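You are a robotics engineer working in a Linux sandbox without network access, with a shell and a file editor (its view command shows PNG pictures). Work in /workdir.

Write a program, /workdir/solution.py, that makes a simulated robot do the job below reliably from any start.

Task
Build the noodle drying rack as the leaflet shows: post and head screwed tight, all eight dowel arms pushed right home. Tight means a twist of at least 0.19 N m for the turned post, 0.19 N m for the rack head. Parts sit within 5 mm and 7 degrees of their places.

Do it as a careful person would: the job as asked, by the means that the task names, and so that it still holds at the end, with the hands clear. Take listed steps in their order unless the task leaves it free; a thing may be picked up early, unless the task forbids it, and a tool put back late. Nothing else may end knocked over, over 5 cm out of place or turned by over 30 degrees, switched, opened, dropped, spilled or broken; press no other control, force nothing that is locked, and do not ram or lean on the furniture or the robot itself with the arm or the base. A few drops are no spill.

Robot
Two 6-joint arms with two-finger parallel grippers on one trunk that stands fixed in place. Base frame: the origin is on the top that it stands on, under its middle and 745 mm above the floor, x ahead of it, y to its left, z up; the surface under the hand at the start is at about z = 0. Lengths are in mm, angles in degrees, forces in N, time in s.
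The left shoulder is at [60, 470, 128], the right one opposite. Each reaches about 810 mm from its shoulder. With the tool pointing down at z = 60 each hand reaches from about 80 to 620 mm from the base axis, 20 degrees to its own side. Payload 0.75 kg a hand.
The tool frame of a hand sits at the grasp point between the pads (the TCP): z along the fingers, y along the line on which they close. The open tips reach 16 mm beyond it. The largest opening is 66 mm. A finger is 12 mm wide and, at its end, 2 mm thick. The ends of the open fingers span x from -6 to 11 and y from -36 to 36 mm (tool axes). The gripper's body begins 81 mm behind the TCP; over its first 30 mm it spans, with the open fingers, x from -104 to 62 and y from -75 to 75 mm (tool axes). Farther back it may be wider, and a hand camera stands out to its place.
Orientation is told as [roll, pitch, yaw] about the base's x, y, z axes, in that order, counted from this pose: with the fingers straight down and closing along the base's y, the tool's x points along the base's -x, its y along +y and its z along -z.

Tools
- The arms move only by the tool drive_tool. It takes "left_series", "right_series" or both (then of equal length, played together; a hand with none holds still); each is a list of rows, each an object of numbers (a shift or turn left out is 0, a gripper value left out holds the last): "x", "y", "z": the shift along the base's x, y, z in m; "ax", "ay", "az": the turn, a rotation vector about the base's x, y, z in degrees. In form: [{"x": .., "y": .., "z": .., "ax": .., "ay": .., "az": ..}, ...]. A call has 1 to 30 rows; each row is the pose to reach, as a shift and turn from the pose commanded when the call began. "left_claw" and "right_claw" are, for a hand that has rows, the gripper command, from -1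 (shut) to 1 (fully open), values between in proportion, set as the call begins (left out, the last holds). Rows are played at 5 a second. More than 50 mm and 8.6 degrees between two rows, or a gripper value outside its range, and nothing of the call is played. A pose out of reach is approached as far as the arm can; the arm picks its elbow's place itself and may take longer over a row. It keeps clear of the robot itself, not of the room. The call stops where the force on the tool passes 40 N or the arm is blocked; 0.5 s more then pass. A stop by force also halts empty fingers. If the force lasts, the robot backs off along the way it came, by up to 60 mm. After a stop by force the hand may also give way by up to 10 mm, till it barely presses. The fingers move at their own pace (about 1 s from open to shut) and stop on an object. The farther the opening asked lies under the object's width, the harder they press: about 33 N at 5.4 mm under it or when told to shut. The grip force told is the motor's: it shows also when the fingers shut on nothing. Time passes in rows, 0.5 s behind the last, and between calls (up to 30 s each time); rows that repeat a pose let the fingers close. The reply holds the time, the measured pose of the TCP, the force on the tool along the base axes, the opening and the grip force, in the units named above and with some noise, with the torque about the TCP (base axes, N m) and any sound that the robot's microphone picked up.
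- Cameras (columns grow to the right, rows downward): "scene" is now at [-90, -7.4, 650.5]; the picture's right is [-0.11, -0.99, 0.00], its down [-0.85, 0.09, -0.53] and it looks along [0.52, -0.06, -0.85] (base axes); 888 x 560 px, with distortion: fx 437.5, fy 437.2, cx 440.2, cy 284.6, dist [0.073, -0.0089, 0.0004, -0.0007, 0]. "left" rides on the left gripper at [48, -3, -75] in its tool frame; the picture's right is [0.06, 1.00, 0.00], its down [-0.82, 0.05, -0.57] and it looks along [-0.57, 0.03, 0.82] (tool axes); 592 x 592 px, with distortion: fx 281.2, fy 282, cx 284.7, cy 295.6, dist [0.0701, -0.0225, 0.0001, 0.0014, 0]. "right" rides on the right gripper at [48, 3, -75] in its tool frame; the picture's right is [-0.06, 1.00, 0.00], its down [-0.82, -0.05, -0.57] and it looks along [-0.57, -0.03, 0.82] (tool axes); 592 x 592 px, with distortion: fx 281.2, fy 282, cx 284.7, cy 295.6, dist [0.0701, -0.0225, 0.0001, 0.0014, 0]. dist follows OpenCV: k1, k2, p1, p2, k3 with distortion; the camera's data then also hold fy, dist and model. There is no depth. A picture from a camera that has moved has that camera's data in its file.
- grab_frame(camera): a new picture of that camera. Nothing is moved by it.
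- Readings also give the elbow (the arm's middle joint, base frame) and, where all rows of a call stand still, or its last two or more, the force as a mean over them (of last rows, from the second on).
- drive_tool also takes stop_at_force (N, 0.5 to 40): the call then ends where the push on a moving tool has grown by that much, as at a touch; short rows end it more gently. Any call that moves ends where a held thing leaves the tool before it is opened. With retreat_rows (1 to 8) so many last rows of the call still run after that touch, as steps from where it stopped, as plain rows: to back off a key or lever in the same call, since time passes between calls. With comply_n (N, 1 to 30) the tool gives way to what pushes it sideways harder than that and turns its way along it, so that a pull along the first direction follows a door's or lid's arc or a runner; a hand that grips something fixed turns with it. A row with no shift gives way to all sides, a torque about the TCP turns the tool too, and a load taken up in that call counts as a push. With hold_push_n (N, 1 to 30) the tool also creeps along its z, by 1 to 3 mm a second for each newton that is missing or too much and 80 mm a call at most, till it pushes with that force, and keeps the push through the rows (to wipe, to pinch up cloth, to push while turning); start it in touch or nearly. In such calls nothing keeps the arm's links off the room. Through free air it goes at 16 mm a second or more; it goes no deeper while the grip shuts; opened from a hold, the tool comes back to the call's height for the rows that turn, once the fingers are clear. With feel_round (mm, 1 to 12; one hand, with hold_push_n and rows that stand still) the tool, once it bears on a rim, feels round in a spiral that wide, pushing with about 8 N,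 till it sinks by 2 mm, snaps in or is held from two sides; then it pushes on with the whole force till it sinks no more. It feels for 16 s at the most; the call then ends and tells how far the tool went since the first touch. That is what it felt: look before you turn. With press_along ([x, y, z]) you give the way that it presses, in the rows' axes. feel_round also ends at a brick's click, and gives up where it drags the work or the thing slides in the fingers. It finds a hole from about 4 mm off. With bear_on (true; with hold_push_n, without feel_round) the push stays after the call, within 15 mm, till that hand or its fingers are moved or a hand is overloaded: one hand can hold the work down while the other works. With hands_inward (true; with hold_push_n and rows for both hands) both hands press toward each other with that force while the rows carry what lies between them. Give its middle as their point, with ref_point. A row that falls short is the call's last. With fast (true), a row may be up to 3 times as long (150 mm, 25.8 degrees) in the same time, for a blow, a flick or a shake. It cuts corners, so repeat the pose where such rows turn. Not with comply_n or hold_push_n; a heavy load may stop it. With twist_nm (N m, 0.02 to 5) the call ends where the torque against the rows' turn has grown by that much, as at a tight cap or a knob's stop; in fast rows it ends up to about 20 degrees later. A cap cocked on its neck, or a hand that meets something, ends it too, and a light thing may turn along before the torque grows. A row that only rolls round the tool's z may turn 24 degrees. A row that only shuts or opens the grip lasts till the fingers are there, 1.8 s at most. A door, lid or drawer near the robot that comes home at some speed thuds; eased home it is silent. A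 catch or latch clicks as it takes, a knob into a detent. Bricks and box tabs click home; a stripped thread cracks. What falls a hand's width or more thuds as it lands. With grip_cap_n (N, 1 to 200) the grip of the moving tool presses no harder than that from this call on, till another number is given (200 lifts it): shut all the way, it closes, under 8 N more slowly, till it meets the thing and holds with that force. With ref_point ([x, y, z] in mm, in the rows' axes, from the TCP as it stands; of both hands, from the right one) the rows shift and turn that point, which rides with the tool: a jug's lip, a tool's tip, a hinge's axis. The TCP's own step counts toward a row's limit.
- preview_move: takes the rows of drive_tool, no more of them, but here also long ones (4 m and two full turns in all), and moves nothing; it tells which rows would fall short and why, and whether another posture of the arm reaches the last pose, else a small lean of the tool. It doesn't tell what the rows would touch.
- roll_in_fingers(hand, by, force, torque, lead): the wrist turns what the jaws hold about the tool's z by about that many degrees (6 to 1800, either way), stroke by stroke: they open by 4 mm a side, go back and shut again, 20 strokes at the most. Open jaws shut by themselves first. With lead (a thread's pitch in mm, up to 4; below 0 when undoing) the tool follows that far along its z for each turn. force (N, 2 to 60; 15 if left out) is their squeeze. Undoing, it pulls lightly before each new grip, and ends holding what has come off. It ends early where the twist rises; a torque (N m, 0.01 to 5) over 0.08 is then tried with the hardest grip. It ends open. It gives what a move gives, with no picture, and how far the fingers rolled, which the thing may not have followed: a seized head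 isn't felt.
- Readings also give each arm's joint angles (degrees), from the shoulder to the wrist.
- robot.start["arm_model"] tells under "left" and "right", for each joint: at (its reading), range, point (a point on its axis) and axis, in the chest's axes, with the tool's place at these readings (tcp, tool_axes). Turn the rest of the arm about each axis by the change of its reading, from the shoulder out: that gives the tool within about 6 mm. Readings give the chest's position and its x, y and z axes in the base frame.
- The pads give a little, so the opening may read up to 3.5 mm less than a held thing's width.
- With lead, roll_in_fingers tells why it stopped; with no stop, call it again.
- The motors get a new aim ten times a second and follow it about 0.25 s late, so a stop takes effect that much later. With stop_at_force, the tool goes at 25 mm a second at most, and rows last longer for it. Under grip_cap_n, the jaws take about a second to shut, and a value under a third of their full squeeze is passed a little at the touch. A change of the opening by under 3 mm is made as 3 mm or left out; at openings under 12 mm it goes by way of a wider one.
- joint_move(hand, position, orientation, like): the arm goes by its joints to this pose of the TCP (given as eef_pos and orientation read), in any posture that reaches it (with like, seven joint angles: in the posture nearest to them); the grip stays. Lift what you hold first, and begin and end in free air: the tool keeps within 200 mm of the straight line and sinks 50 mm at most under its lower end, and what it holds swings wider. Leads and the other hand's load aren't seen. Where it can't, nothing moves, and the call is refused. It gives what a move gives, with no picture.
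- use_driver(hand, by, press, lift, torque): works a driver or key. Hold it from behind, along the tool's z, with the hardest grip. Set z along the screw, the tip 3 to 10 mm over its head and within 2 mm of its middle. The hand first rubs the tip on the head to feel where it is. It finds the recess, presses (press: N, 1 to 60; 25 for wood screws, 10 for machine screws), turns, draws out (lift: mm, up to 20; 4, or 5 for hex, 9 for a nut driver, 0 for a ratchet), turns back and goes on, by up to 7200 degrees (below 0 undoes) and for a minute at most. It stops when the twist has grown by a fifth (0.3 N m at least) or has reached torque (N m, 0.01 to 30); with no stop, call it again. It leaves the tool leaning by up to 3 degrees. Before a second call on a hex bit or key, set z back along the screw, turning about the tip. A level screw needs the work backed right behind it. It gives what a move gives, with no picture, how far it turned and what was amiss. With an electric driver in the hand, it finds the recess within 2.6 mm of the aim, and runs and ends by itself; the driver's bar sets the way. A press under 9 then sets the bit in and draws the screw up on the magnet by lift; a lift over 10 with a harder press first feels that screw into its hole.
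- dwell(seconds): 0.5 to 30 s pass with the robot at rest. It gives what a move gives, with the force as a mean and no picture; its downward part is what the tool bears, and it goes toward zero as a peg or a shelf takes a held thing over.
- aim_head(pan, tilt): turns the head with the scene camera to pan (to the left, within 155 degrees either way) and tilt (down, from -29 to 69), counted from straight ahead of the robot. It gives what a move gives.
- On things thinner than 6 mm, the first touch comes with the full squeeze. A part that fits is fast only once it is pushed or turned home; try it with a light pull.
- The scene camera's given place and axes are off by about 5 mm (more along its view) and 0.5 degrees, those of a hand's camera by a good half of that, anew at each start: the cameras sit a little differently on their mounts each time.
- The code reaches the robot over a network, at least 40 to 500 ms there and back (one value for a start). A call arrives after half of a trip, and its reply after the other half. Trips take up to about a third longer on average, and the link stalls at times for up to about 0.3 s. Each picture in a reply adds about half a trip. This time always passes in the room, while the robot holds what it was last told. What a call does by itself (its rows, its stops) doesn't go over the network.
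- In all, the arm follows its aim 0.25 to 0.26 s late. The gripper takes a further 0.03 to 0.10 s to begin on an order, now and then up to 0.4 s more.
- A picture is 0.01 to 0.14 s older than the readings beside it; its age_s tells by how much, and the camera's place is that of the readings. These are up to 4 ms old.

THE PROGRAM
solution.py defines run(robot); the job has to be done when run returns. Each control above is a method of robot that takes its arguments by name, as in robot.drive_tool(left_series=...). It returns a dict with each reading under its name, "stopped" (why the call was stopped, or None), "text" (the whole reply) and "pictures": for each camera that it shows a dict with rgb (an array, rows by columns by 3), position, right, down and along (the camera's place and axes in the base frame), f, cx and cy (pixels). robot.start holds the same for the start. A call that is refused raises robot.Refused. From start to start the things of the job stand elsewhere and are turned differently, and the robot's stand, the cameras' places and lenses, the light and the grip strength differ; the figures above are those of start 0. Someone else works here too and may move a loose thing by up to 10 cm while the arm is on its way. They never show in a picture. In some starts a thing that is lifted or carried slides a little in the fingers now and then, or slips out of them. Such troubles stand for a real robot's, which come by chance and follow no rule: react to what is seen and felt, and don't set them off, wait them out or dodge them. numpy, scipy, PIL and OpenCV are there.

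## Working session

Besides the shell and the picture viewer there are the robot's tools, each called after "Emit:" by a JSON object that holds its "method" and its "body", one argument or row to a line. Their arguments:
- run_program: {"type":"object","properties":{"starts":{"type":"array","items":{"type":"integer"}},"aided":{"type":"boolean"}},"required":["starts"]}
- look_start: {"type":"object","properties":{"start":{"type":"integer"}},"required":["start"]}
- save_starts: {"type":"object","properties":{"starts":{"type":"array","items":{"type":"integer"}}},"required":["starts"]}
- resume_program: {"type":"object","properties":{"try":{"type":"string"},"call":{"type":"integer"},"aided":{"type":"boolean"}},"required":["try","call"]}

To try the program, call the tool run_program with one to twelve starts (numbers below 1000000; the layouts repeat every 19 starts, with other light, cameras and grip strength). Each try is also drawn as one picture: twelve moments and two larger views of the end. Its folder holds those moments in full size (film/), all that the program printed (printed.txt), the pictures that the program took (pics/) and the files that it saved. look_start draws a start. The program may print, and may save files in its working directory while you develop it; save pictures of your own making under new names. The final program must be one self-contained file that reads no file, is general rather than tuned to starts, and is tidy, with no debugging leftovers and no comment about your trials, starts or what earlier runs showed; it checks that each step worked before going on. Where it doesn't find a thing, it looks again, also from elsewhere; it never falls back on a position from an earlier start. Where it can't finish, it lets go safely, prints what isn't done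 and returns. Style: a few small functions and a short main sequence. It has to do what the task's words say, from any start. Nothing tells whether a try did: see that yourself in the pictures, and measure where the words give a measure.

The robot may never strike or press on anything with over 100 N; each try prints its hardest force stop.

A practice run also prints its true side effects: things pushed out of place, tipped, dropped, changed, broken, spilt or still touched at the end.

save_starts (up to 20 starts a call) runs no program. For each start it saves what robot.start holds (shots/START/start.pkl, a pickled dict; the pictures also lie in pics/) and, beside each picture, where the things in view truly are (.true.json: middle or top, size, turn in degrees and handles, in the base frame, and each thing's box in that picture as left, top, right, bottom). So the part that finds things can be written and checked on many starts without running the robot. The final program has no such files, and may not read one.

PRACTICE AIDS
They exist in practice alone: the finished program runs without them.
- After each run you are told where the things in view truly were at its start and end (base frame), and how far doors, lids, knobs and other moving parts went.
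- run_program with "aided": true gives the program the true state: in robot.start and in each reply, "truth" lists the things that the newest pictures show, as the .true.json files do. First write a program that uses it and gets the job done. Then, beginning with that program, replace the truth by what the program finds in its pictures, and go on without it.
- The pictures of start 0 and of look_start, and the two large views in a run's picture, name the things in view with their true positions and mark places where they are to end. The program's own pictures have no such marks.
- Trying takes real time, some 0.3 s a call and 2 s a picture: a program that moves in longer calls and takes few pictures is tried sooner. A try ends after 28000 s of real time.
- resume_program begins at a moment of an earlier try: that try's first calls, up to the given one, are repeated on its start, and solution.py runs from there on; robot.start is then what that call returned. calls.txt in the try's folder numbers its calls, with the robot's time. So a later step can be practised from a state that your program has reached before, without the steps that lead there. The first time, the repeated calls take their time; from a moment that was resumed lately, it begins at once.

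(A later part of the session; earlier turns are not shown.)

```bash
cd /workdir && cat arms.py
```

```text
from core import *
# ---------------------------------------------------------------- arms

JOINTS = [0, 1, 3, 4, 5, 6]
OPEN = 66.0
WRIST = 200.0
FRICTION = np.array([0.1, 0.55, 0.18, 0.05, 0.1, 0.1])
STIFFNESS = np.array([1.3, 5.5, 4.0, 1.05, 1.6, 0.17])
# Balls (x, y, z, radius) in the tool's axes that enclose the gripper's body and the wrist with a margin.
BODY = np.array([[0, y, -85, 35] for y in (-55, -28, 0, 28, 55)] + [[-80, 0, -98, 42], [-40, 0, -112, 30]]
                + [[46, 0, -85, 28], [0, 0, -125, 42], [0, 0, -160, 42], [0, 0, -200, 48]], float)
FINGER = np.array([[2, 0, 10, 4], [2, 1, -5, 6], [0, 4, -22, 11], [0, 9, -48, 20]], float)
MAST = np.concatenate([circle(24, 12) + Z * z for z in range(0, 600, 12)])


class Arm:
    """One arm. Its true pose is its reading corrected by offsets of its joints and base, fitted to pictures.

    The joints are soft: `lag` is how far they come to rest from their command in free air,
    and `sense` tells the way each of them moved last. `load` is the shape that it holds, `held`
    its pose in the tool's axes and `source` the pose to which it can be put back.
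    """

    def __init__(self, robot, name):
        self.robot, self.name = robot, name
        self.side = 1 if name == "left" else -1
        model, chest = robot.start["arm_model"][name], np.array(robot.start["chest position"])
        self.zero = np.array(model["at"])[JOINTS]
        self.limits = (np.array(model["range"])[JOINTS] + [3, -3]).T
        self.pivots = np.array(model["point"])[JOINTS] + chest
        self.axes = unit(np.array(model["axis"])[JOINTS])
        self.zero_pose = from_axes(model["tcp"] + chest, model["tool_axes"])
        self.camera = inv(self.zero_pose) @ camera_pose(robot.start["pictures"][name])
        self.offsets = Unknown([2.5, 0.7, 0.7, 2.5, 2.5, 2.5])
        self.base = Unknown([5, 5, 2.5, 0.2, 0.2, 0.01])
        self.mount = Unknown([2.5, 2.5, 2.5, 0.4, 0.4, 0.4])
        self.unknowns = [self.offsets, self.base, self.mount]
        self.sense, self.lag = np.zeros(6), np.zeros(6)
        self.load, self.held, self.source = None, None, None
        self.obstacles, self.way_out, self.parked = cKDTree(MAST), [], False
        self.read(robot.start)
        self.command = self.joints

    def read(self, reply):
        told = motion(reply[self.name + "_eef_pos"])
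        told[:3, :3] = Rotation.from_euler("xyz", reply[self.name + "_orientation"], degrees=True).as_matrix()
        self.joints = self.solve(told @ DOWNWARD, np.array(reply[self.name + "_joint angles"])[JOINTS])[0]
        self.width = reply[self.name + "_width"]
        self.twist = told[:3, 2] @ reply[self.name + "_torque"]

    def links(self, joints):
        poses = [np.eye(4)]
        for pivot, axis, angle in zip(self.pivots, self.axes, joints - self.zero):
            poses.append(poses[-1] @ swing(pivot, axis * angle))
        return np.array(poses[1:])

    def forward(self, joints):
        return self.links(joints)[-1] @ self.zero_pose

    def stand(self):
        return motion(self.pivots[0]) @ self.base.motion() @ motion(-self.pivots[0])

    def true_pose(self, joints):
        return self.stand() @ self.forward(joints + self.offsets.value)

    @property
    def pose(self):
        return self.true_pose(self.joints)

    def toward(self, point):
        """The level way from the shoulder to a point."""
        return (point - self.pivots[0]) * [1, 1, 0]

    def slopes(self, joints):
        """The tool's pose, and how it shifts and turns per radian of each joint."""
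        links = self.links(joints)
        pose = links[-1] @ self.zero_pose
        axes = np.einsum("nij,nj->ni", links[:, :3, :3], self.axes)
        pivots = np.einsum("nij,nj->ni", links[:, :3, :3], self.pivots) + links[:, :3, 3]
        return pose, np.c_[np.cross(axes, pose[:3, 3] - pivots), WRIST * axes]

    def solve(self, goal, joints, limits=(-360, 360)):
        """The joint angles for a pose, found from nearby ones, and by how much they miss it."""
        for _ in range(40):
            pose, slopes = self.slopes(joints)
            miss = np.r_[(goal - pose)[:3, 3], WRIST * np.radians(turn_of(goal @ inv(pose)))]
            if norm(miss) < 0.03:
                break
            step = np.degrees(np.linalg.solve(slopes @ slopes.T + 100 * np.eye(6), slopes @ miss))
            joints = np.clip(joints + step * min(1, 25 / np.abs(step).max()), *limits)
        return joints, norm(miss)

    def motors(self, goal, near):
        """The motor angles for a true pose and their miss. The last joint may stop a little short."""
        offsets, slack = self.offsets.value, np.array([[-10], [10]]) * np.eye(6)[5]
        joints, miss = self.solve(inv(self.stand()) @ goal, near + offsets, self.limits + slack + offsets)
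        return np.clip(joints - offsets, *self.limits), miss

    def posture(self, goal):
        """The motor angles for a true pose, with the elbow up and the wrist unflipped; None if out of reach."""
        waist = -bearing(self.toward(apply(goal, -Z * WRIST))) * self.side
        roll = wrap(bearing(-goal[:3, 0]) - bearing(self.toward(goal[:3, 3]))) * self.side
        for forearm in (0, 80, -80):
            joints, miss = self.motors(goal, np.array([waist, 10, 90, forearm, 70, wrap(roll)]))
            if miss < 1 and joints[2] > 28 and joints[4] > 15:
                return joints
        return None

    def ease(self, goal):
        """How well a pose suits the arm: its room to the joints' ends, the arm's own base and the robot's mast."""
        joints = self.posture(goal)
        if joints is None:
            return -100
        centres, radii = apply(goal, BODY[:, :3]), BODY[:, 3]
        return min(25, np.abs(joints - self.limits).min(), joints[4] - 20,
                   (norm(self.toward(centres), axis=1) - radii).min() / 2 - 40,
                   (norm(centres[:, :2], axis=1) - radii).min() / 2 - 20)

    def room(self, joints, opening, load=None, held=None):
        """How far the forearm, the hand and a load in it are from the table and from all that is to be avoided."""
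        links = self.stand() @ self.links(joints + self.offsets.value)
        tool = links[-1] @ self.zero_pose
        forearm = np.linspace(apply(tool, -Z * WRIST), apply(links[2], self.pivots[2]), 8)
        body = np.r_[np.c_[apply(tool, BODY[:, :3]), BODY[:, 3]], np.c_[forearm, [45] * 8]]
        fingers = np.concatenate([(FINGER + [0, opening / 2, 0, 0]) * [1, side, 1, 1] for side in (-1, 1)])
        balls = [body, np.c_[apply(tool, fingers[:, :3]), fingers[:, 3]]]
        if load:
            balls.append(np.c_[apply(tool @ held, load.skin), [4] * len(load.skin)])
        balls = np.concatenate(balls)
        return min((self.obstacles.query(balls[:, :3])[0] - balls[:, 3]).min(), (body[:, 2] - body[:, 3]).min())

    def within_reach(self, goal):
        """The pose itself or, if it is too far, the same leaned outward."""
        across = heading(bearing(self.toward(goal[:3, 3])) - 90)
        for lean in range(0, 46, 5):
            pose = swing(goal[:3, 3], across * lean) @ goal
            if self.posture(pose) is not None:
                return pose
        raise Trouble(f"the {self.name} hand cannot reach {goal[:3, 3].round()}")

    def line(self, goal, step=20, count=None):
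        """The motor angles along a straight line to a true pose."""
        now, path = self.pose, [self.joints]
        count = count or int(max(norm((goal - now)[:3, 3]) / step, norm(turn_of(goal @ inv(now))) / 6) + 1)
        for i in range(count):
            path.append(self.motors(between(now, goal, (i + 1) / count), path[-1])[0])
        return np.array(path[1:])

    def bend(self, force):
        """How far the joints must be aimed beyond a thing to push it with this force."""
        return self.slopes(self.joints)[1][:, :3] @ force / 1000 / STIFFNESS

    def commands(self, path):
        """The angles to command, in short steps, so that the motors follow a path in spite of lag and friction."""
        commands = [self.command]
        for last, joints in zip([self.joints, *path], path):
            self.sense = np.clip(self.sense + (joints - last) / 0.15, -1, 1)
            end = joints + self.lag + FRICTION * self.sense
            while True:
                rest = end - commands[-1]
                rate = np.radians(rest) @ self.slopes(commands[-1])[1]
                steps = np.ceil(max(norm(rate[:3]) / 30, norm(rate[3:]) / 22, np.abs(rest).max() / 7, 1))
                commands.append(commands[-1] + rest / steps)
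                if steps == 1:
                    break
        return commands[1:]

    def rows(self, commands, opening=None):
        """This arm's arguments of drive_tool."""
        start, self.command, self.parked = self.forward(self.command), commands[-1], False
        steps = [np.r_[(pose - start)[:3, 3] / 1000, turn_of(pose @ inv(start))] for pose in map(self.forward, commands)]
        rows = {self.name + "_series": [dict(zip(("x", "y", "z", "ax", "ay", "az"), s.tolist())) for s in steps]}
        if opening is not None:
            rows[self.name + "_claw"] = 2 * opening / OPEN - 1
        return rows

    def call(self, control, **arguments):
        """Uses one of the robot's controls, and tells why it stopped early, if it did."""
        reply = getattr(self.robot, control)(**arguments)
        for arm in (self, self.other):
            arm.read(reply)
            if reply["stopped"] and arm.name + "_series" in arguments:
                arm.command = arm.joints + arm.lag
        for arm in (self, self.other):
            if arm.load and arm.width < 4:
                lost, arm.load = arm.load, None
                raise Trouble(f"the {lost.name} slipped out of the {arm.name} hand")
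        return reply["stopped"]

    def learn_lag(self):
        self.lag = self.command - self.joints - FRICTION * self.sense

    def confirm(self):
        """Makes the robot's commanded pose the very one that is kept here."""
        pose = self.forward(self.command)
        angles = Rotation.from_matrix((pose @ DOWNWARD)[:3, :3]).as_euler("xyz", degrees=True)
        self.call("joint_move", hand=self.name, position=pose[:3, 3].tolist(), orientation=angles.tolist(),
                  like=np.insert(self.joints, 2, 0).tolist())
        self.learn_lag()

    def roll(self, by, step, **options):
        """Turns the last joint alone, clockwise as seen from behind the hand."""
        axis = self.forward(self.command)[:3, 2]
        turns = np.linspace(0, by, int(np.ceil(abs(by) / step)) + 1)[1:, None] * axis
        self.command = self.command + np.eye(6)[5] * by * np.sign(self.axes[5] @ self.zero_pose[:3, 2])
        options[self.name + "_series"] = [dict(zip(("ax", "ay", "az"), turn.tolist())) for turn in turns]
        return self.call("drive_tool", **options)

    def grip(self, opening):
        drive({self: [self.command]}, opening)

    def press(self, goal, force=(0, 0, 0)):
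        """Aims at a true pose in touch with something, and beyond it so as to push with a force."""
        drive({self: self.commands(self.line(goal, 4) + self.bend(force))})

    def move(self, goal, step=20):
        """Moves straight through free air."""
        drive({self: self.commands(self.line(goal, step))})
        self.learn_lag()

    def settle(self, goal, within=2.0, point=(0, 0, 0)):
        """Moves to a true pose and corrects until the tool's `point` is that near to its place."""
        for i in range(6):
            miss = norm(apply(goal, point) - apply(self.pose, point))
            if miss < within and norm((goal - self.pose)[:3, 2]) < 0.008 * within + 0.01:
                break
            self.move(goal if miss > 5 else between(self.pose, goal, 0.8))
        dbg(i > 3 and ('  settle', self.name, i, apply(self.pose, point) - apply(goal, point)))
        if norm(apply(goal, point) - apply(self.pose, point)) > within + 5:
            raise Trouble(f"the {self.name} hand does not get to its place")

    def route(self, goal, opening):
        """The postures by which to go to a pose: directly or, if something is in the way, round it."""
        def room(postures):
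            corners = [self.joints, *postures]
            legs = [np.linspace(a, b, int(np.abs(b - a).max() / 3) + 2) for a, b in zip(corners, corners[1:])]
            return min(self.room(joints, opening, self.load, self.held) for joints in np.concatenate(legs))

        end = self.posture(goal)
        enough = min(25, *[self.room(joints, opening, self.load, self.held) - 3 for joints in (self.joints, end)])
        shifts = [motion(shift) for shift in (Z * 100, Y * self.side * 100, Z * 160 + Y * self.side * 60)]
        detours = [[shift @ pose for pose in poses] for shift in shifts
                   for poses in ([goal], [self.pose], [self.pose, goal])]
        routes = []
        for detour in [[], *detours]:
            postures = [*map(self.posture, detour), end]
            if all(joints is not None for joints in postures):
                routes.append((room(postures), postures))
                if routes[-1][0] >= enough:
                    break
        dbg(len(routes) > 1 and ('  route', self.name, enough, [float(r[0]) for r in routes]))
        return max(routes, key=lambda route: route[0])[1]

    def travel(self, goal, opening=None):
        """Moves joint by joint through free air."""
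        drive({self: self.commands(self.route(self.within_reach(goal), opening or self.width))}, opening)
        self.confirm()

    def enter(self, goal, opening=None):
        """Travels to a pose from which a tight place is entered, and by which it will be left."""
        self.travel(goal, opening)
        self.way_out = [self.within_reach(goal)]

    def leave(self):
        while self.way_out:
            self.move(self.way_out.pop())

    def let_go(self, opening):
        self.load = self.source = None
        self.grip(opening)

    def park(self):
        if not self.parked:
            self.leave()
            self.travel(hand_pose([270, self.side * 560, 330], -self.side * 60))
            self.parked = True

    def look(self):
        return View(self.robot.grab_frame(camera=self.name)["pictures"][self.name], self.mount, self)


def drive(commands, opening=None):
    """Plays the joint commands of one arm, or of both together."""
    count = max(map(len, commands.values()))
    for chunk in np.array_split(np.arange(count), count // 30 + 1):
        arguments = {}
        for arm, series in commands.items():
            arguments.update(arm.rows([series[min(i, len(series) - 1)] for i in chunk], opening))
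        stopped = arm.call("drive_tool", **arguments)
        if stopped:
            raise Trouble(f"a move was stopped: {stopped}")


def aim(view, parts):
    """Turns a hand camera's view so that the parts fall roughly where its picture shows them."""
    drawn = np.zeros(view.tint.shape, np.float32)
    for part in parts:
        points = part.outline(view)[0]
        if len(points) > 10:
            cv2.fillConvexPoly(drawn, cv2.convexHull(view.project(points).astype(np.int32)), part.shape.tint)
    seen = cv2.copyMakeBorder(np.clip(view.tint, -0.15, 0.15), *[50] * 4, cv2.BORDER_CONSTANT)
    right, down = np.array(cv2.minMaxLoc(cv2.matchTemplate(seen, drawn, cv2.TM_CCORR))[3]) - 50
    turn = view.arm.camera[:3, :3] @ np.degrees([down, -right, 0]) / (1.25 * view.focal[0])
    view.play.value += np.r_[swing(view.arm.camera[:3, 3], turn)[:3, 3], turn]
```

```bash
cd /workdir && cat task.py
```

```text
from arms import *
# ---------------------------------------------------------------- the workplace

SEAT = {FOOT: 0, POST: 26, HEAD: 202}
STUD = 13.5
TOP_GRIP = {FOOT: (42, 8), POST: (176, 38), HEAD: (51, 32)}
WEIGHT = {FOOT: 3, POST: 3.5, HEAD: 4}
TIGHT = 0.4
VIEWPOINTS = [(220, 240, 200, -90, 0), (170, 280, 160, -20, -10), (300, 270, 180, -160, 5), (320, 60, 200, 150, 0),
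              (230, 20, 170, 70, 5), (200, 150, 200, 40, -15), (140, 120, 150, -30, 20)]


class Rack:
    """The foot and what a picture shows on it: the post, the head, and the dowels by their hole's number."""

    def __init__(self, view, foot):
        self.foot, self.parts, self.spokes = foot, [foot], {}
        post, head = (Mounted(shape, foot, motion(Z * (SEAT[shape] + 2)), [0.7, 0.7, 3, 0.3, 0.3, 5])
                      for shape in (POST, HEAD))
        for part in (post, head):
            fit([view], [foot, part], reaches=(5, 3, 2))
            part.accept([0.5, 0.5, 0.3, 0.3, 0.3, 5])
        dbg(('  rack', foot.at(0), *[support(view, p) for p in (foot, post, head)], post.at(0), head.at(0)))
        if support(view, head) > 0.35:
            self.parts += [post, head]
            self.find_spokes(view)
        elif support(view, post) > 0.45:
            self.parts += [post]

    @property
    def top(self):
        return self.parts[-1]

    def find_spokes(self, view):
        head = self.top
        angles = np.arange(360)
        rays, hub = np.array([heading(angle) for angle in angles]), head.at(16)
        pale = np.clip(sample(view.tint, view.project(hub - Z * 6 + rays[:, None] * np.arange(120, 160, 5)[:, None])), 0, 0.15)
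        pale = pale.mean(axis=1)
        rim = sample(view.light, view.project(hub + rays[:, None] * 44)).ravel()
        dark = np.clip(gaussian_filter1d(rim, 15, mode="wrap") - rim, 0, None) * (rays @ unit(view.pose[:3, 3] - hub) > 0.3)
        score = gaussian_filter1d((4 * pale + dark).reshape(8, 45).sum(axis=0), 2, mode="wrap")
        head.rough = head.rough @ motion(turn=Z * (score.argmax() - bearing(head.pose[:3, 0])))
        for k in range(8):
            if pale[score.argmax() + 45 * k] > 0.06:
                spoke = Spoke(head, k)
                fit([view], [spoke, *self.parts], reaches=(8, 5, 3, 2))
                if support(view, spoke) > 0.35:
                    self.spokes[k] = spoke
        fit([view], self.features(), reaches=(4, 3, 2))
        dbg(('    yaw', bearing(head.pose[:3, 0]), score.argmax(), score.max(), np.median(score), head.at(0), [(k, round(float(support(view, s)), 2)) for k, s in self.spokes.items()]))

    def features(self):
        """All that there is to see of the rack."""
        empty = [k for k in range(8) if k not in self.spokes]
        return [*self.parts, *self.spokes.values()] + [Holes(self.top, empty)] * (self.top.shape is HEAD)

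    def socket(self, k):
        return self.top.pose @ mouth(k)

    def is_home(self, k):
        """Whether hole k and the one opposite have their dowels right home."""
        gaps = [self.spokes[i].offset.value[2] if i in self.spokes else np.inf for i in (k, (k + 4) % 8)]
        return sum(gaps) < 3.7 and max(gaps) < 2.6


class Bench:
    """The two arms, the scene camera and what they find on the table."""

    def __init__(self, robot):
        self.robot = robot
        self.arms = left, right = Arm(robot, "left"), Arm(robot, "right")
        left.other, right.other = right, left
        self.mount = Unknown([3, 3, 5, 0.5, 0.5, 0.5])
        self.spot, self.tight = None, set()

    def nearest(self, point):
        return min(self.arms, key=lambda arm: norm(arm.toward(point)))

    def look(self):
        return View(self.robot.grab_frame(camera="scene")["pictures"]["scene"], self.mount)

    def overview(self):
        for arm in self.arms:
            arm.park()
        return self.look()

    def search(self, view, finder, what):
        """What the finder gives for this view or, failing that, for views of the hands from above."""
        found = finder(view)
        for arm in self.arms:
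            for x, y, facing in ((330, 330, -30), (250, 330, 100), (330, 200, -90)):
                if not found:
                    arm.travel(hand_pose([x, arm.side * y, 330], arm.side * facing, -15))
                    found = finder(arm.look())
            arm.park()
        if not found:
            raise Trouble(f"{what} is nowhere to be seen")
        return found

    def survey(self):
        """An overview, and the rack as it stands."""
        view = self.overview()
        dbg_dump('survey', view, self)
        return view, Rack(view, self.search(view, lambda v: loose(v, FOOT), "the foot")[0])

    def inspect(self, view, rack):
        """Adds a look at the rack from either side, which shows how far in each dowel is."""
        views = [view]
        for arm in self.arms:
            arm.travel(hand_pose(rack.foot.at(400) + Y * arm.side * 130, -arm.side * 90, 25), OPEN)
            views.append(arm.look())
            arm.park()
        dbg_dump('inspect', views, rack)
        fit(views, rack.features(), [v.play for v in views[1:]], reaches=(10, 6, 4, 3, 2, 2))
        dbg(('  inspected', [(round(bearing(rack.socket(k)[:3, 2])), round(float(s.offset.value[2]), 1)) for k, s in rack.spokes.items()]))


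def loose(view, shape):
    """The feet, posts or heads that seem to stand or lie on the table, the clearest first."""
    return find(view, shape, shape is not POST, {FOOT: 12, POST: 23, HEAD: 22}[shape], 6)


def loose_dowels(view, known):
    """The dowels that lie on their rests or on the table, and are not mere likenesses of known parts."""
    known, dowels = list(known), []
    for dowel in find(view, DOWEL, False, 20, 16):
        axes = [part.at(height) for part in known + dowels for height in np.linspace(0, part.shape.length, 30)]
        apart = norm(view.project(np.reshape(axes, (-1, 3))) - view.project(dowel.middle), axis=1)
        if dowel.support > 0.58 and (apart > 10).all():
            dowels.append(dowel)
    return dowels


def loose_parts(view):
    """The foot, post, head and dowels, as far as the picture shows them on the table."""
    parts = [part for shape in (FOOT, POST, HEAD) for part in loose(view, shape)[:1]]
    return parts + loose_dowels(view, parts)


def calibrate(bench):
    """Fits the arms' joint offsets and the cameras' mounts to pictures of the parts from several sides."""
    for unknown in [bench.mount] + [u for arm in bench.arms for u in arm.unknowns]:
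        unknown.value[:] = 0
    views = [bench.overview()]
    parts = loose_parts(views[0])
    if len(parts) < 4:
        raise Trouble("too few parts are to be seen")
    for arm in bench.arms:
        for x, y, z, facing, lean in VIEWPOINTS:
            arm.travel(hand_pose([x, arm.side * y, z], arm.side * facing, lean))
            views.append(arm.look())
            aim(views[-1], parts)
            fit(views, parts, [u for view in views for u in view.unknowns], reaches=(16, 10, 5))
        arm.park()
    fit(views, parts, [u for view in views for u in view.unknowns], reaches=(6, 4, 3, 2, 2))
    borne_out = [np.mean(np.abs(np.concatenate([measure(view, part, 3)[2] for part in parts])) < 1.2) for view in views]
    dbg(('  calibrated', len(parts), (np.array(borne_out) * 100).round(), bench.mount.value, *[np.r_[a.offsets.value, a.base.value[:3]] for a in bench.arms]))
    dbg(('  plays', np.array([norm(v.play.value[:3]) for v in views[1:]]), [p.middle for p in parts[:3]]))
    return np.sort(borne_out)[2] > 0.45


# ---------------------------------------------------------------- handling

def reach_for(arm, part, pose, opening, around=(), heights=(80, 28)):
    """Brings the open hand down to a pose round a part, and looks again on the way. Gives the grasp."""
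    grasp = inv(part.pose) @ pose
    arm.enter(raised(pose, max(heights[0], 230 - pose[2, 3])), opening)
    for height in heights:
        arm.settle(arm.within_reach(raised(part.pose @ grasp, height)), 4)
        view = arm.look()
        dbg_dump('hover', view, part, around)
        dbg_before = part.middle
        fit([view], [part, *around], reaches=(20, 12, 7, 4, 3, 2))
        dbg(('  hover', arm.name, part.shape.name, height, support(view, part), part.middle, part.middle - dbg_before))
        if support(view, part) < 0.4:
            raise Trouble(f"the {part.shape.name} is not where it was")
    arm.settle(arm.within_reach(raised(part.pose @ grasp, 24)), 2.5)
    arm.settle(part.pose @ grasp, 1.5)
    return grasp


def shut_on(arm, part, width):
    arm.grip(0)
    if not -4.5 < arm.width - width < 2:
        raise Trouble(f"the {arm.name} hand has not got the {part.shape.name}")


def take(arm, part, pose, opening, width):
    """Grips a loose part."""
    grasp = reach_for(arm, part, pose, opening)
    shut_on(arm, part, width)
    arm.load, arm.held = part, inv(grasp)


def release(arm, opening):
    """Opens the hand and draws it back along its fingers."""
    arm.let_go(opening)
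    arm.move(arm.within_reach(arm.pose @ motion(-Z * 35)))


def put_down(arm, place):
    """Lowers the load onto the table and lets go."""
    goal = place @ inv(arm.held)
    arm.settle(raised(goal, 8), 2.5)
    arm.press(raised(goal, -2))
    release(arm, arm.width + 20)


def put_back(arm):
    """Returns the load to where it lay."""
    place = arm.load.pose
    arm.leave()
    arm.enter(raised(place @ inv(arm.held), 0 if arm.load.shape is FOOT else 200))
    put_down(arm, place)


def sight(bench, arms, rack):
    """Finds from new pictures how the loads sit in the fingers and just where the rack stands."""
    views = [bench.look()] + [arm.look() for arm in arms]
    dbg_dump('sight', views, rack)
    loads = [Held(view) for view in views[1:]]
    fit(views[:1], rack.features(), reaches=(8, 5, 3))
    for load in loads:
        fit([load.view], [load], reaches=(24, 16, 10, 6, 3, 2))
    fit(views, rack.features() + loads, reaches=(8, 5, 3, 2, 2))
    for load in loads:
        dbg(('  sight', load.view.arm.name, load.offset.value, load.view.play.value, support(load.view, load), support(views[0], load),
             'rack', support(load.view, rack.top), support(views[0], rack.top), rack.top.at(0), 'origin', load.at(0)))
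        if support(load.view, load) < 0.35:
            raise Trouble(f"the {load.shape.name} does not sit in the hand as it should")
        load.view.arm.held = inv(load.view.arm.pose) @ load.pose
    if max(support(views[0], part) for part in rack.parts) < 0.35:
        raise Trouble("the rack is not where it was")


def before(arm, socket, gap):
    """The tool's pose at which the load's end is so far in front of a socket."""
    return socket @ motion(Z * gap) @ inv(arm.held)


def offset_from(arm, socket):
    """Where the load's end is, in the socket's axes."""
    return (inv(socket) @ arm.pose @ arm.held)[:3, 3]


def guide(sockets, gaps):
    """Brings each arm's load up to its socket in short steps, correcting the soft joints on the way."""
    for gap in [*gaps, gaps[-1], gaps[-1], gaps[-1]]:
        drive({arm: arm.commands(arm.line(before(arm, socket, gap), count=2)) for arm, socket in sockets.items()})
        for arm in sockets:
            arm.learn_lag()
        if gap == gaps[-1]:
            dbg(('  guided', *[offset_from(arm, socket) for arm, socket in sockets.items()]))
            sockets = {arm: socket for arm, socket in sockets.items() if norm(offset_from(arm, socket)[:2]) > 1.2}
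        if not sockets:
            return


# ---------------------------------------------------------------- foot, post and head

def room_at(points, parts):
    """How far the foot's rim would be from the other parts and from the dowels' rests."""
    room = np.full(len(points), 40.0)
    for part in parts:
        axis = np.array([part.at(height)[:2] for height in np.linspace(0, part.shape.length, 12)])
        margin = 22 if part.shape is DOWEL else part.shape.profile[:, 0].max()
        room = np.minimum(room, norm(points[:, None, :2] - axis, axis=2).min(axis=1) - margin - 95)
    return room


def is_handy(bench, point, slack=0):
    """Whether a rack there has its arms clear of the mast, and its head within reach from above."""
    return point[0] > 212 - slack and abs(point[1]) < 70 + slack and norm(bench.nearest(point).toward(point)) < 478 + slack


def reach_for_top(bench, rack, turn):
    """Brings the nearer hand round the rack's top from above, ready to turn it by so much. Gives that arm."""
    part = rack.top
    arm = bench.nearest(part.at(0))
    height, width = TOP_GRIP[part.shape]
    pose = hand_pose(part.at(height), bearing(arm.toward(part.at(0))) - turn / 2)
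    reach_for(arm, part, arm.within_reach(pose), width + 24, rack.parts[:-1], (80, 28) if part is rack.foot else (45,))
    return arm


def carry_rack(bench, rack, turn=0, height=3):
    """Lifts the rack by its top and sets it down on its spot, turned by so much."""
    arm = reach_for_top(bench, rack, turn)
    width = TOP_GRIP[rack.top.shape][1]
    shut_on(arm, rack.top, width)
    start = arm.pose
    end = motion(bench.spot, Z * turn) @ motion(-rack.foot.at(0) * [1, 1, 0]) @ start
    arm.way_out = [arm.within_reach(raised(start, 90))]
    for pose in (raised(start, height), raised(end, height)):
        arm.press(pose, Z * WEIGHT[rack.top.shape])
        dbg(('  carry', (arm.pose - pose)[:3, 3], arm.width))
    arm.press(end)
    dbg(('  carry', (arm.pose - end)[:3, 3], arm.width))
    release(arm, width + 24)
    arm.way_out = [arm.within_reach(raised(end, 90))]


def place_foot(bench):
    """Chooses the spot where the rack is to be built, and brings the foot there."""
    view, rack = bench.survey()
    here = bench.spot = rack.foot.at(0) * [1, 1, 0]
    if is_handy(bench, here, 5):
        return True
    others = [part for part in loose_parts(view) if part.shape is not FOOT]
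    spots = np.array([[x, y, 0] for x in range(214, 300, 4) for y in range(-68, 70, 4)], float)
    spots = spots[[is_handy(bench, spot) for spot in spots]]
    bench.spot = spots[np.argmax(room_at(spots, others) - 0.1 * norm(spots - here, axis=1))]
    dbg(('  spot', bench.spot, room_at(bench.spot[None], others), room_at(np.linspace(here, bench.spot), others).min()))
    carry_rack(bench, rack, height=8 if room_at(np.linspace(here, bench.spot), others).min() > 0 else 70)
    return False


def fetch(bench, view, shape):
    """Picks up the post by its shaft or the head by its knob. Gives the arm that holds it."""
    part = bench.search(view, lambda v: loose(v, shape), "the " + shape.name)[0]
    arm = bench.nearest(part.middle)
    if shape is POST:
        poses = [hand_pose(part.at(105) + Z * 2, bearing(-part.axis), lean) for lean in (15, 25, 5, 35)]
    else:
        poses = [hand_pose(part.at(52.5), -arm.side * facing, 25) for facing in (50, 80, 20)]
    take(arm, part, max(poses, key=arm.ease), 54, 30 if shape is POST else 32)
    arm.way_out = [arm.within_reach(raised(arm.pose, 250))]
    arm.leave()
    return arm


def set_on_stud(bench, arm, rack):
    """Lowers the load onto the rack's stud, and lets go once it has dropped over it."""
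    shape = arm.load.shape
    height = SEAT[shape] + STUD

    def socket(yaw):
        return motion(rack.top.at(0) * [1, 1, 0] + Z * height, Z * yaw)

    def suits(yaw):
        pose = before(arm, socket(yaw), 10)
        return arm.ease(pose) - abs(wrap(bearing(pose[:3, 2]) + arm.side * 100)) / 20

    yaw = max(range(0, 360, 10), key=suits)
    arm.enter(before(arm, socket(yaw), 110 if shape is POST else 45))
    dbg(('  yaw', yaw, bearing(arm.pose[:3, 2]), arm.joints))
    for aside in ((0, 0), (0, 0), (2, 0), (-2, 0), (0, 2), (0, -2)):
        arm.settle(before(arm, socket(yaw), 28), 3, arm.held[:3, 3])
        sight(bench, [arm], rack)
        stud = socket(yaw) @ motion([*aside, 0])
        guide({arm: stud}, (22, 16, 11, 7, 3))
        arm.press(before(arm, stud, -14))
        dbg(('  pressed', offset_from(arm, stud)))
        sight(bench, [arm], rack)
        end = offset_from(arm, socket(yaw))
        dbg(('  on stud', end))
        if end[2] < -5 and norm(end[:2]) < 4:
            arm.press(before(arm, socket(yaw), end[2]))
            release(arm, 60)
            arm.way_out = [arm.within_reach(raised(arm.pose @ motion(-Z * 70), 20))] * (shape is POST)
            return
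    raise Trouble(f"the {shape.name} does not go onto its stud")


def screw_tight(bench, rack):
    """Turns the top part down its stud, stroke by stroke, till it resists with more than enough twist."""
    part, arm = rack.top, reach_for_top(bench, rack, -270)
    height, width = TOP_GRIP[part.shape]
    facing, level, seated = bearing(-arm.pose[:3, 0]), SEAT[part.shape] + height, False

    def upright(z, facing):
        return hand_pose([*arm.pose[:2, 3], z], facing)

    for stroke in range(14):
        shut_on(arm, part, width)
        z = level + max(0, 5 - stroke)
        arm.press(upright(z, facing), -Z * (10 if seated else 6))
        twists = [0, 0]
        while seated and len(twists) < 17 and min(twists[-2:]) < TIGHT:
            arm.roll(4, 4)
            twists.append(arm.twist)
        tight = min(twists[-2:]) > 0.8 * TIGHT
        if not tight:
            seated = bool(arm.roll(270 - 4 * (len(twists) - 2), 18, twist_nm=0.12)) or stroke > 8
        dbg(('  stroke', stroke, arm.pose[:3, 3], seated, arm.twist, round(arm.joints[5]), (np.array(twists[2:]) * 100).round()))
        arm.press(upright(z, bearing(-arm.pose[:3, 0])))
        if tight:
            release(arm, width + 24)
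            return
        arm.grip(width + 14)
        arm.roll(30 - (facing - bearing(-arm.pose[:3, 0]) + 30) % 360, 23)
        if seated:
            arm.confirm()
    raise Trouble(f"the {part.shape.name} does not get tight")


def mount(bench, shape, below):
    """Does what comes next to get a part screwed tight onto the one below. Tells whether it is."""
    view, rack = bench.survey()
    if rack.top.shape is shape:
        if shape in bench.tight and rack.top.at(0)[2] < SEAT[shape] + 2.5:
            return True
        screw_tight(bench, rack)
        bench.tight.add(shape)
    elif rack.top.shape is not below:
        raise Trouble(f"the {below.name} is not the top of the rack")
    elif is_handy(bench, rack.foot.at(0), 12):
        set_on_stud(bench, fetch(bench, view, shape), rack)
    else:
        carry_rack(bench, rack)
    return False


# ---------------------------------------------------------------- dowels

def dowel_grasp(dowel, lean):
    """The tool's pose for a dowel whose first end is to go into the hole."""
    depth = 9 if dowel.middle[2] > 13 else 11.5
    return hand_pose(dowel.at(100), bearing(-dowel.axis), lean) @ motion(-Z * depth)


def fetch_dowel(bench, view, arm, rack, socket):
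    """Picks up the dowel on this arm's side that is nearest to the rack, and holds it in front of a hole."""
    def finder(view):
        dowels = loose_dowels(view, [*rack.parts[1:], *rack.spokes.values()])
        dowels.sort(key=lambda dowel: norm(dowel.middle - rack.foot.middle))
        return [dowel for dowel in dowels if bench.nearest(dowel.middle) is arm]

    found = bench.search(view, finder, f"a dowel for the {arm.name} hand")
    dbg(('  dowels', arm.name, [(d.middle[:2].round().tolist(), round(d.support, 2)) for d in found]))
    angle = wrap(bearing(found[0].axis), 180) + 180
    options = [(lying(DOWEL, found[0].middle, angle + flip), lean) for lean in (25, 15, 35, 5) for flip in (0, 180)]
    dowel, lean = max(options, key=lambda option: arm.ease(dowel_grasp(*option)))
    take(arm, dowel, dowel_grasp(dowel, lean), 30, 12)
    arm.move(raised(arm.pose, 80))
    arm.enter(raised(before(arm, socket, 150), 15))


def regrip_dowel(arm, rack, k):
    """Takes hold of the dowel that is already in hole k."""
    spoke = rack.spokes[k]
    spoke.accept([0.3, 0.3, 0.3, 1.5, 0.4, 0.01])
    grasp = reach_for(arm, spoke, dowel_grasp(spoke, 25), 30, rack.parts, heights=(60, 28))
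    shut_on(arm, spoke, 12)
    arm.load, arm.held = None, inv(grasp)


def push_home(bench, rack, holes):
    """Pushes two opposite dowels in at once, so that each hand backs the other."""
    def sockets(arms):
        return {arm: rack.socket(holes[arm]) for arm in arms}

    def gaps():
        return {arm: offset_from(arm, socket)[2] for arm, socket in sockets(holes).items()}

    for _ in range(4):
        outside = [arm for arm in holes if arm.load]
        if outside:
            for arm, socket in sockets(outside).items():
                arm.settle(before(arm, socket, 45), 2, arm.held[:3, 3])
            sight(bench, outside, rack)
            guide(sockets(outside), (35, 27, 20, 14, 9, 4))
        start = gaps()
        for gap, force in ((-1, 0), (-6, 0), (-11, 0), (-16, 0), (-22, 0), (-25, 4), (-25, 8)):
            drive({arm: arm.commands(arm.line(before(arm, socket, min(gap, start[arm])), count=2) + arm.bend(-socket[:3, 2] * force))
                   for arm, socket in sockets(holes).items()})
            dbg(('    push', gap, force, *[offset_from(arm, socket) for arm, socket in sockets(holes).items()]))
        fit([bench.look()], rack.features(), reaches=(16, 10, 5, 3, 2))
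        end = gaps()
        dbg(('  pushed', list(end.values()), rack.top.at(0)))
        drive({arm: arm.commands(arm.line(before(arm, socket, end[arm]), count=2)) for arm, socket in sockets(holes).items()})
        for arm in holes:
            if end[arm] < -12:
                arm.load = None
        if not any(arm.load for arm in holes):
            break
    for arm in holes:
        if not arm.load:
            arm.let_go(28)
    for arm in holes:
        if not arm.load:
            arm.move(raised(arm.pose, 45))
            arm.way_out = [motion(rack.socket(holes[arm])[:3, 2] * 120) @ arm.pose]
    if any(arm.load for arm in holes):
        raise Trouble("a dowel does not go into its hole")


def add_dowels(bench):
    """Turns the next pair of holes toward the hands, or fills it. Tells whether all dowels are home."""
    view, rack = bench.survey()
    if rack.top.shape is not HEAD:
        raise Trouble("the head is not to be seen on the post")
    if rack.spokes:
        bench.inspect(view, rack)
    turns = [wrap(90 - bearing(rack.socket(k)[:3, 2]), 180) for k in range(4) if not rack.is_home(k)]
    if not turns:
        return True
    turn = min(turns, key=abs)
    if abs(turn) > 8 or not is_handy(bench, rack.foot.at(0), 10):
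        carry_rack(bench, rack, turn)
        return False
    holes = {arm: max(range(8), key=lambda k: arm.side * rack.socket(k)[1, 2]) for arm in bench.arms}
    for arm, k in holes.items():
        if k not in rack.spokes:
            fetch_dowel(bench, view, arm, rack, rack.socket(k))
    for arm, k in holes.items():
        if k in rack.spokes:
            regrip_dowel(arm, rack, k)
    push_home(bench, rack, holes)
    return False


# ---------------------------------------------------------------- the job

def clear_hands(bench):
    """After trouble: whatever the hands hold goes back onto the table, and they go aside."""
    for arm in bench.arms:
        for _ in range(3):
            try:
                if arm.load:
                    put_back(arm)
                elif not arm.parked:
                    arm.let_go(min(arm.width + 25, OPEN))
                arm.park()
                break
            except (Trouble, bench.robot.Refused) as trouble:
                print("Trouble:", trouble)


def persist(bench, step, rounds):
    """Repeats a step, which looks at the state of things and does what is missing, till it reports success."""
    for _ in range(rounds):
        dbg_checkpoint(bench)
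        try:
            if step(bench):
                return True
        except (Trouble, bench.robot.Refused) as trouble:
            print("Trouble:", trouble)
            clear_hands(bench)
    return False


STEPS = [("getting its bearings", calibrate, 3),
         ("moving the foot within reach", place_foot, 5),
         ("screwing on the post", lambda bench: mount(bench, POST, FOOT), 9),
         ("screwing on the head", lambda bench: mount(bench, HEAD, POST), 9),
         ("pushing in the dowels", add_dowels, 24)]


def run(robot):
    bench = Bench(robot)
    for i, (name, step, rounds) in enumerate(STEPS):
        if not persist(bench, step, rounds):
            clear_hands(bench)
            print("Not done:", ", ".join(name for name, _, _ in STEPS[i:]))
            return
    print("The rack is built.")
```

```bash
cd /workdir && cat debug.py mk.sh build.py x1.py t_c.py; cat solution.py
```

```text
import numpy as np, pickle, time
np.set_printoptions(suppress=True,precision=1,linewidth=250)
S=dict(n=0,step=0)
def dbg(*a):
    if len(a)==1:
        if not a[0]: return
        a=a[0] if isinstance(a[0],tuple) else a
    f=lambda x: round(float(x),2) if isinstance(x,(float,np.floating)) else [f(y) for y in x] if isinstance(x,list) else x
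    print(f"[{S['n']}]",*[f(x) for x in a])
def dbg_checkpoint(bench):
    if 'spy' not in S: return
    pickle.dump((S['step'],bench),open(f"ck_{S['n']}.pkl",'wb')); print(f"== step {S['step']} call {S['n']} t {S.get('t')} cpu {time.process_time():.0f}")
class Spy:
    """counts calls, logs stops and changes of the truth"""
    def __init__(s,robot,n=0):
        s.r=robot; S['n']=n; S['spy']=1; s.start=robot.start; s.Refused=robot.Refused; s.seen={}; s.fresh=False; s.log(robot.start,True)
    def log(s,r,quiet=False):
        T=r.get('truth') or []
        hd=[t for t in T if t['name']=='rack head' and t['centre'][2]>150]
        for t in T:
            key=(t['name'],*t['centre'],t['yaw'],t['tilt'])
            old=s.seen.setdefault(t['name'],[])
            if any(max(abs(a-b) for a,b in zip(key[1:],o[1:]))<1.1 for o in old): continue
            if t['name'] in('dowel arm','dowel rest'): old.append(key)
            else: old[:]=[key]
            extra=''
            if t['name']=='dowel arm' and hd and t['centre'][2]>150:
                d=np.array(t['centre'])-hd[0]['centre']; extra='r %.1f az %.0f'%(np.hypot(*d[:2]),np.degrees(np.arctan2(d[1],d[0])))
            if not quiet: print(f"[{S['n']}]      T",t['name'],[int(x) for x in t['centre']],'yaw',int(t['yaw']),'tilt',t['tilt'],[int(x) for x in t['foot_top_z']],extra)
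    def __getattr__(s,k):
        if k.startswith('__'): raise AttributeError(k)
        f=getattr(s.r,k)
        def g(**a):
            S['n']+=1; r=f(**a); S['t']=r.get('time_s',S.get('t'))
            if k=='grab_frame': s.fresh=True; S['pic']=S.get('pic',0)+1; return r
            if s.fresh: s.log(r); s.fresh=False
            if r['stopped']: print(f"[{S['n']}]   !",r['stopped'][:150])
            for l in r['text'].split('\n'):
                if l and not l.startswith(('left','right','time_s','chest','head pan','stopped','truth','stops so far')): print(f"[{S['n']}]   ~",l[:160])
            return r
        return g
    def __reduce__(s): return (int,())
def devrun(robot,task,resume=None,upto=9):
    patch_views()
    if resume:
        first,bench=pickle.load(open(f'/workdir/runs/{resume[0]}/ck_{resume[1]}.pkl','rb')); robot=Spy(robot,resume[1]); bench.robot=robot
        for a in bench.arms: a.robot=robot
        if not hasattr(bench,'spot'): bench.spot,bench.tight=np.array([268.,58,0]),set()
    else: first=0; bench=task.Bench(Spy(robot))
    for i,(name,step,rounds) in enumerate(task.STEPS):
        if i<first or i>upto: continue
        S['step']=i
        if not task.persist(bench,step,rounds):
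            task.clear_hands(bench); print('Not done',name); return
    print('BUILT')
def dbg_dump(name,*objects):
    if 'spy' in S: pickle.dump(objects,open(f"d_{S['n']}_{name}.pkl",'wb'))
def patch_views():
    import core,glob
    from dev import loadpic
    init=core.View.__init__
    def __init__(s,picture,*a):
        init(s,picture,*a); s.index=S.get('pic',0)
    def __getstate__(s): return {k:v for k,v in s.__dict__.items() if k not in('rgb','tint','light')}
    def __setstate__(s,d):
        s.__dict__.update(d)
        if 'run' in S:
            f=[f for f in sorted(glob.glob(S['run']+'/pics/*.png'),key=lambda f:int(f.split('/')[-1].split('_')[0])) if '/000_' not in f][s.index-1]
            t=core.View.__new__(core.View); init(t,loadpic(f),None); s.rgb,s.tint,s.light,s.file=t.rgb,t.tint,t.light,f
    core.View.__init__,core.View.__getstate__,core.View.__setstate__=__init__,__getstate__,__setstate__
def undump(run,pattern):
    import glob
    S['run']=glob.glob(f'/workdir/runs/{run}*')[0]
    fs=sorted(glob.glob(S['run']+f'/d_{pattern}.pkl'),key=lambda f:int(f.split('/d_')[-1].split('_')[0]))
    for f in fs: yield (f.split('/')[-1],*pickle.load(open(f,'rb')))
#!/bin/bash
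# mk.sh [run call]
if [ -n "$1" ]; then R=",resume=('$1',$2)"; fi
cat > /workdir/solution.py <<F
import sys; sys.path.insert(0,'/workdir')
import task, debug
def run(robot):
    debug.devrun(robot,task$R)
    print(chr(10)*3000 if 0 else '')
F
"""build.py: makes the single-file program final.py from core, arms and task."""
import ast, re, sys
def strip(src):
    tree=ast.parse(src); lines=src.split('\n'); drop=set()
    for n in ast.walk(tree):
        if isinstance(n,ast.ImportFrom) and n.module in('core','arms','debug'): drop|=set(range(n.lineno,n.end_lineno+1))
        elif isinstance(n,(ast.Expr,ast.Assign)) and lines[n.lineno-1].strip().startswith('dbg'): drop|=set(range(n.lineno,n.end_lineno+1))
    return '\n'.join(l for i,l in enumerate(lines,1) if i not in drop).strip('\n')
out='\n\n\n'.join(strip(open(f).read()) for f in('core.py','arms.py','task.py'))+'\n'
assert 'dbg' not in out
ast.parse(out)
open(sys.argv[1] if len(sys.argv)>1 else 'final.py','w').write(out)
print(len(out.split('\n')),'lines; long:',[i for i,l in enumerate(out.split('\n'),1) if len(l)>120])
from task import *
import debug, pickle
def load(robot,run,n):
    debug.patch_views()
    first,bench=pickle.load(open(f'/workdir/runs/{run}/ck_{n}.pkl','rb')); robot=debug.Spy(robot,n); bench.robot=robot
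    robot.log=lambda *a:None
    for a in bench.arms: a.robot=robot
    return robot,bench
def state(robot,tag):
    robot.grab_frame(camera='scene'); T=robot.dwell(seconds=0.5)['truth']
    hd=[t for t in T if t['name']=='rack head'][0]
    ds=[np.array(t['centre'])-hd['centre'] for t in T if t['name']=='dowel arm' and t['centre'][2]>150]
    pairs=sorted((round(bearing(a)),round(norm(a-b)/2,1)) for a in ds for b in ds if norm((a+b)[:2])<15 and a[1]>b[1])
    print(tag,'head',hd['centre'],hd['yaw'],'pairs',pairs)
def run(robot):
    robot,bench=load(robot,'028_start0',489)
    import task
    task.dbg=lambda *a:None
    for step,lift,n in ((10,0,1),(3,0,1),(23,0,1),(10,3,1),(3,3,1),(10,8,1),(3,8,1)):
        view,rack=bench.survey(); state(robot,'before')
        print('   vision',[(round(bearing(rack.socket(k)[:3,2])),round(s.offset.value[2],1)) for k,s in rack.spokes.items()])
        arm=reach_for_top(bench,rack,135); g=arm.pose
        shut_on(arm,rack.top,32)
        r=robot.dwell(seconds=0.5); print('step',step,'lift',lift,'gripped',(arm.pose-g)[:3,3],r[arm.name+'_wrist_force'],arm.width)
        if lift:
            arm.press(raised(arm.pose,lift),Z*4); r=robot.dwell(seconds=0.5); print('   lifted',(arm.pose-g)[:3,3],r[arm.name+'_wrist_force'])
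        j=arm.joints[5]
        for i in range(3):
            arm.roll(45,step); print('   rolled',round(arm.joints[5]-j),'twist %.2f'%arm.twist,(arm.pose-g)[:3,3])
        if lift: arm.press(raised(arm.pose,g[2,3]-arm.pose[2,3]-0.5))
        arm.press(arm.pose); release(arm,56)
    view,rack=bench.survey(); state(robot,'end')
import os,sys; os.environ['OMP_NUM_THREADS']='1'
from task import *
from t_lay import things
from dev import loadpic
import pickle,glob
from PIL import Image, ImageDraw
from mont import mont
def draw(v,parts,box=None,S=1):
    box=box or (0,0,*v.tint.shape[::-1])
    im=Image.fromarray(v.rgb.astype(np.uint8)).crop(box).resize((int((box[2]-box[0])*S),int((box[3]-box[1])*S)),Image.BICUBIC); d=ImageDraw.Draw(im)
    for p in parts:
        pts,n,g=measure(v,p,4); sp=v.project(pts)
        for s,nn,gg in zip(sp,n,g):
            q=(s+.5-box[:2])*S; d.ellipse([q[0]-1,q[1]-1,q[0]+.5,q[1]+.5],fill=(0,255,0) if abs(gg)<1.2 else (255,0,255) if gg==gg else (0,0,255))
    return np.array(im)
if __name__=='__main__':
    class Rb: start=pickle.load(open(f'/workdir/shots/0/start.pkl','rb'))
    b=Bench(Rb); fs=sorted(glob.glob('runs/025_start0/pics/*.png'))[3:14]
    views=[View(loadpic(fs[0]),b.mount)]; parts=loose_parts(views[0]); print([(p.shape.name,p.middle.round().tolist(),round(p.support,2)) for p in parts])
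    for f in fs[1:]:
        arm=b.arms['right' in f]; pic=loadpic(f); arm.joints=arm.posture(camera_pose(pic)@inv(arm.camera)); views.append(View(pic,arm.mount,arm)); aim(views[-1],parts)
        fit(views,parts,[u for view in views for u in view.unknowns],reaches=(16,10,5)); print(arm.offsets.value,views[-1].play.value,views[-1].joints)
    fit(views,parts,[u for view in views for u in view.unknowns],reaches=(6,4,3,2,2))
    print([a.offsets.value for a in b.arms],[a.mount.value for a in b.arms],b.mount.value,[p.middle for p in parts])
    mont([draw(v,parts) for v in views[1:7]],'v/a.png',3)
import sys; sys.path.insert(0,'/workdir')
from x3 import run
```

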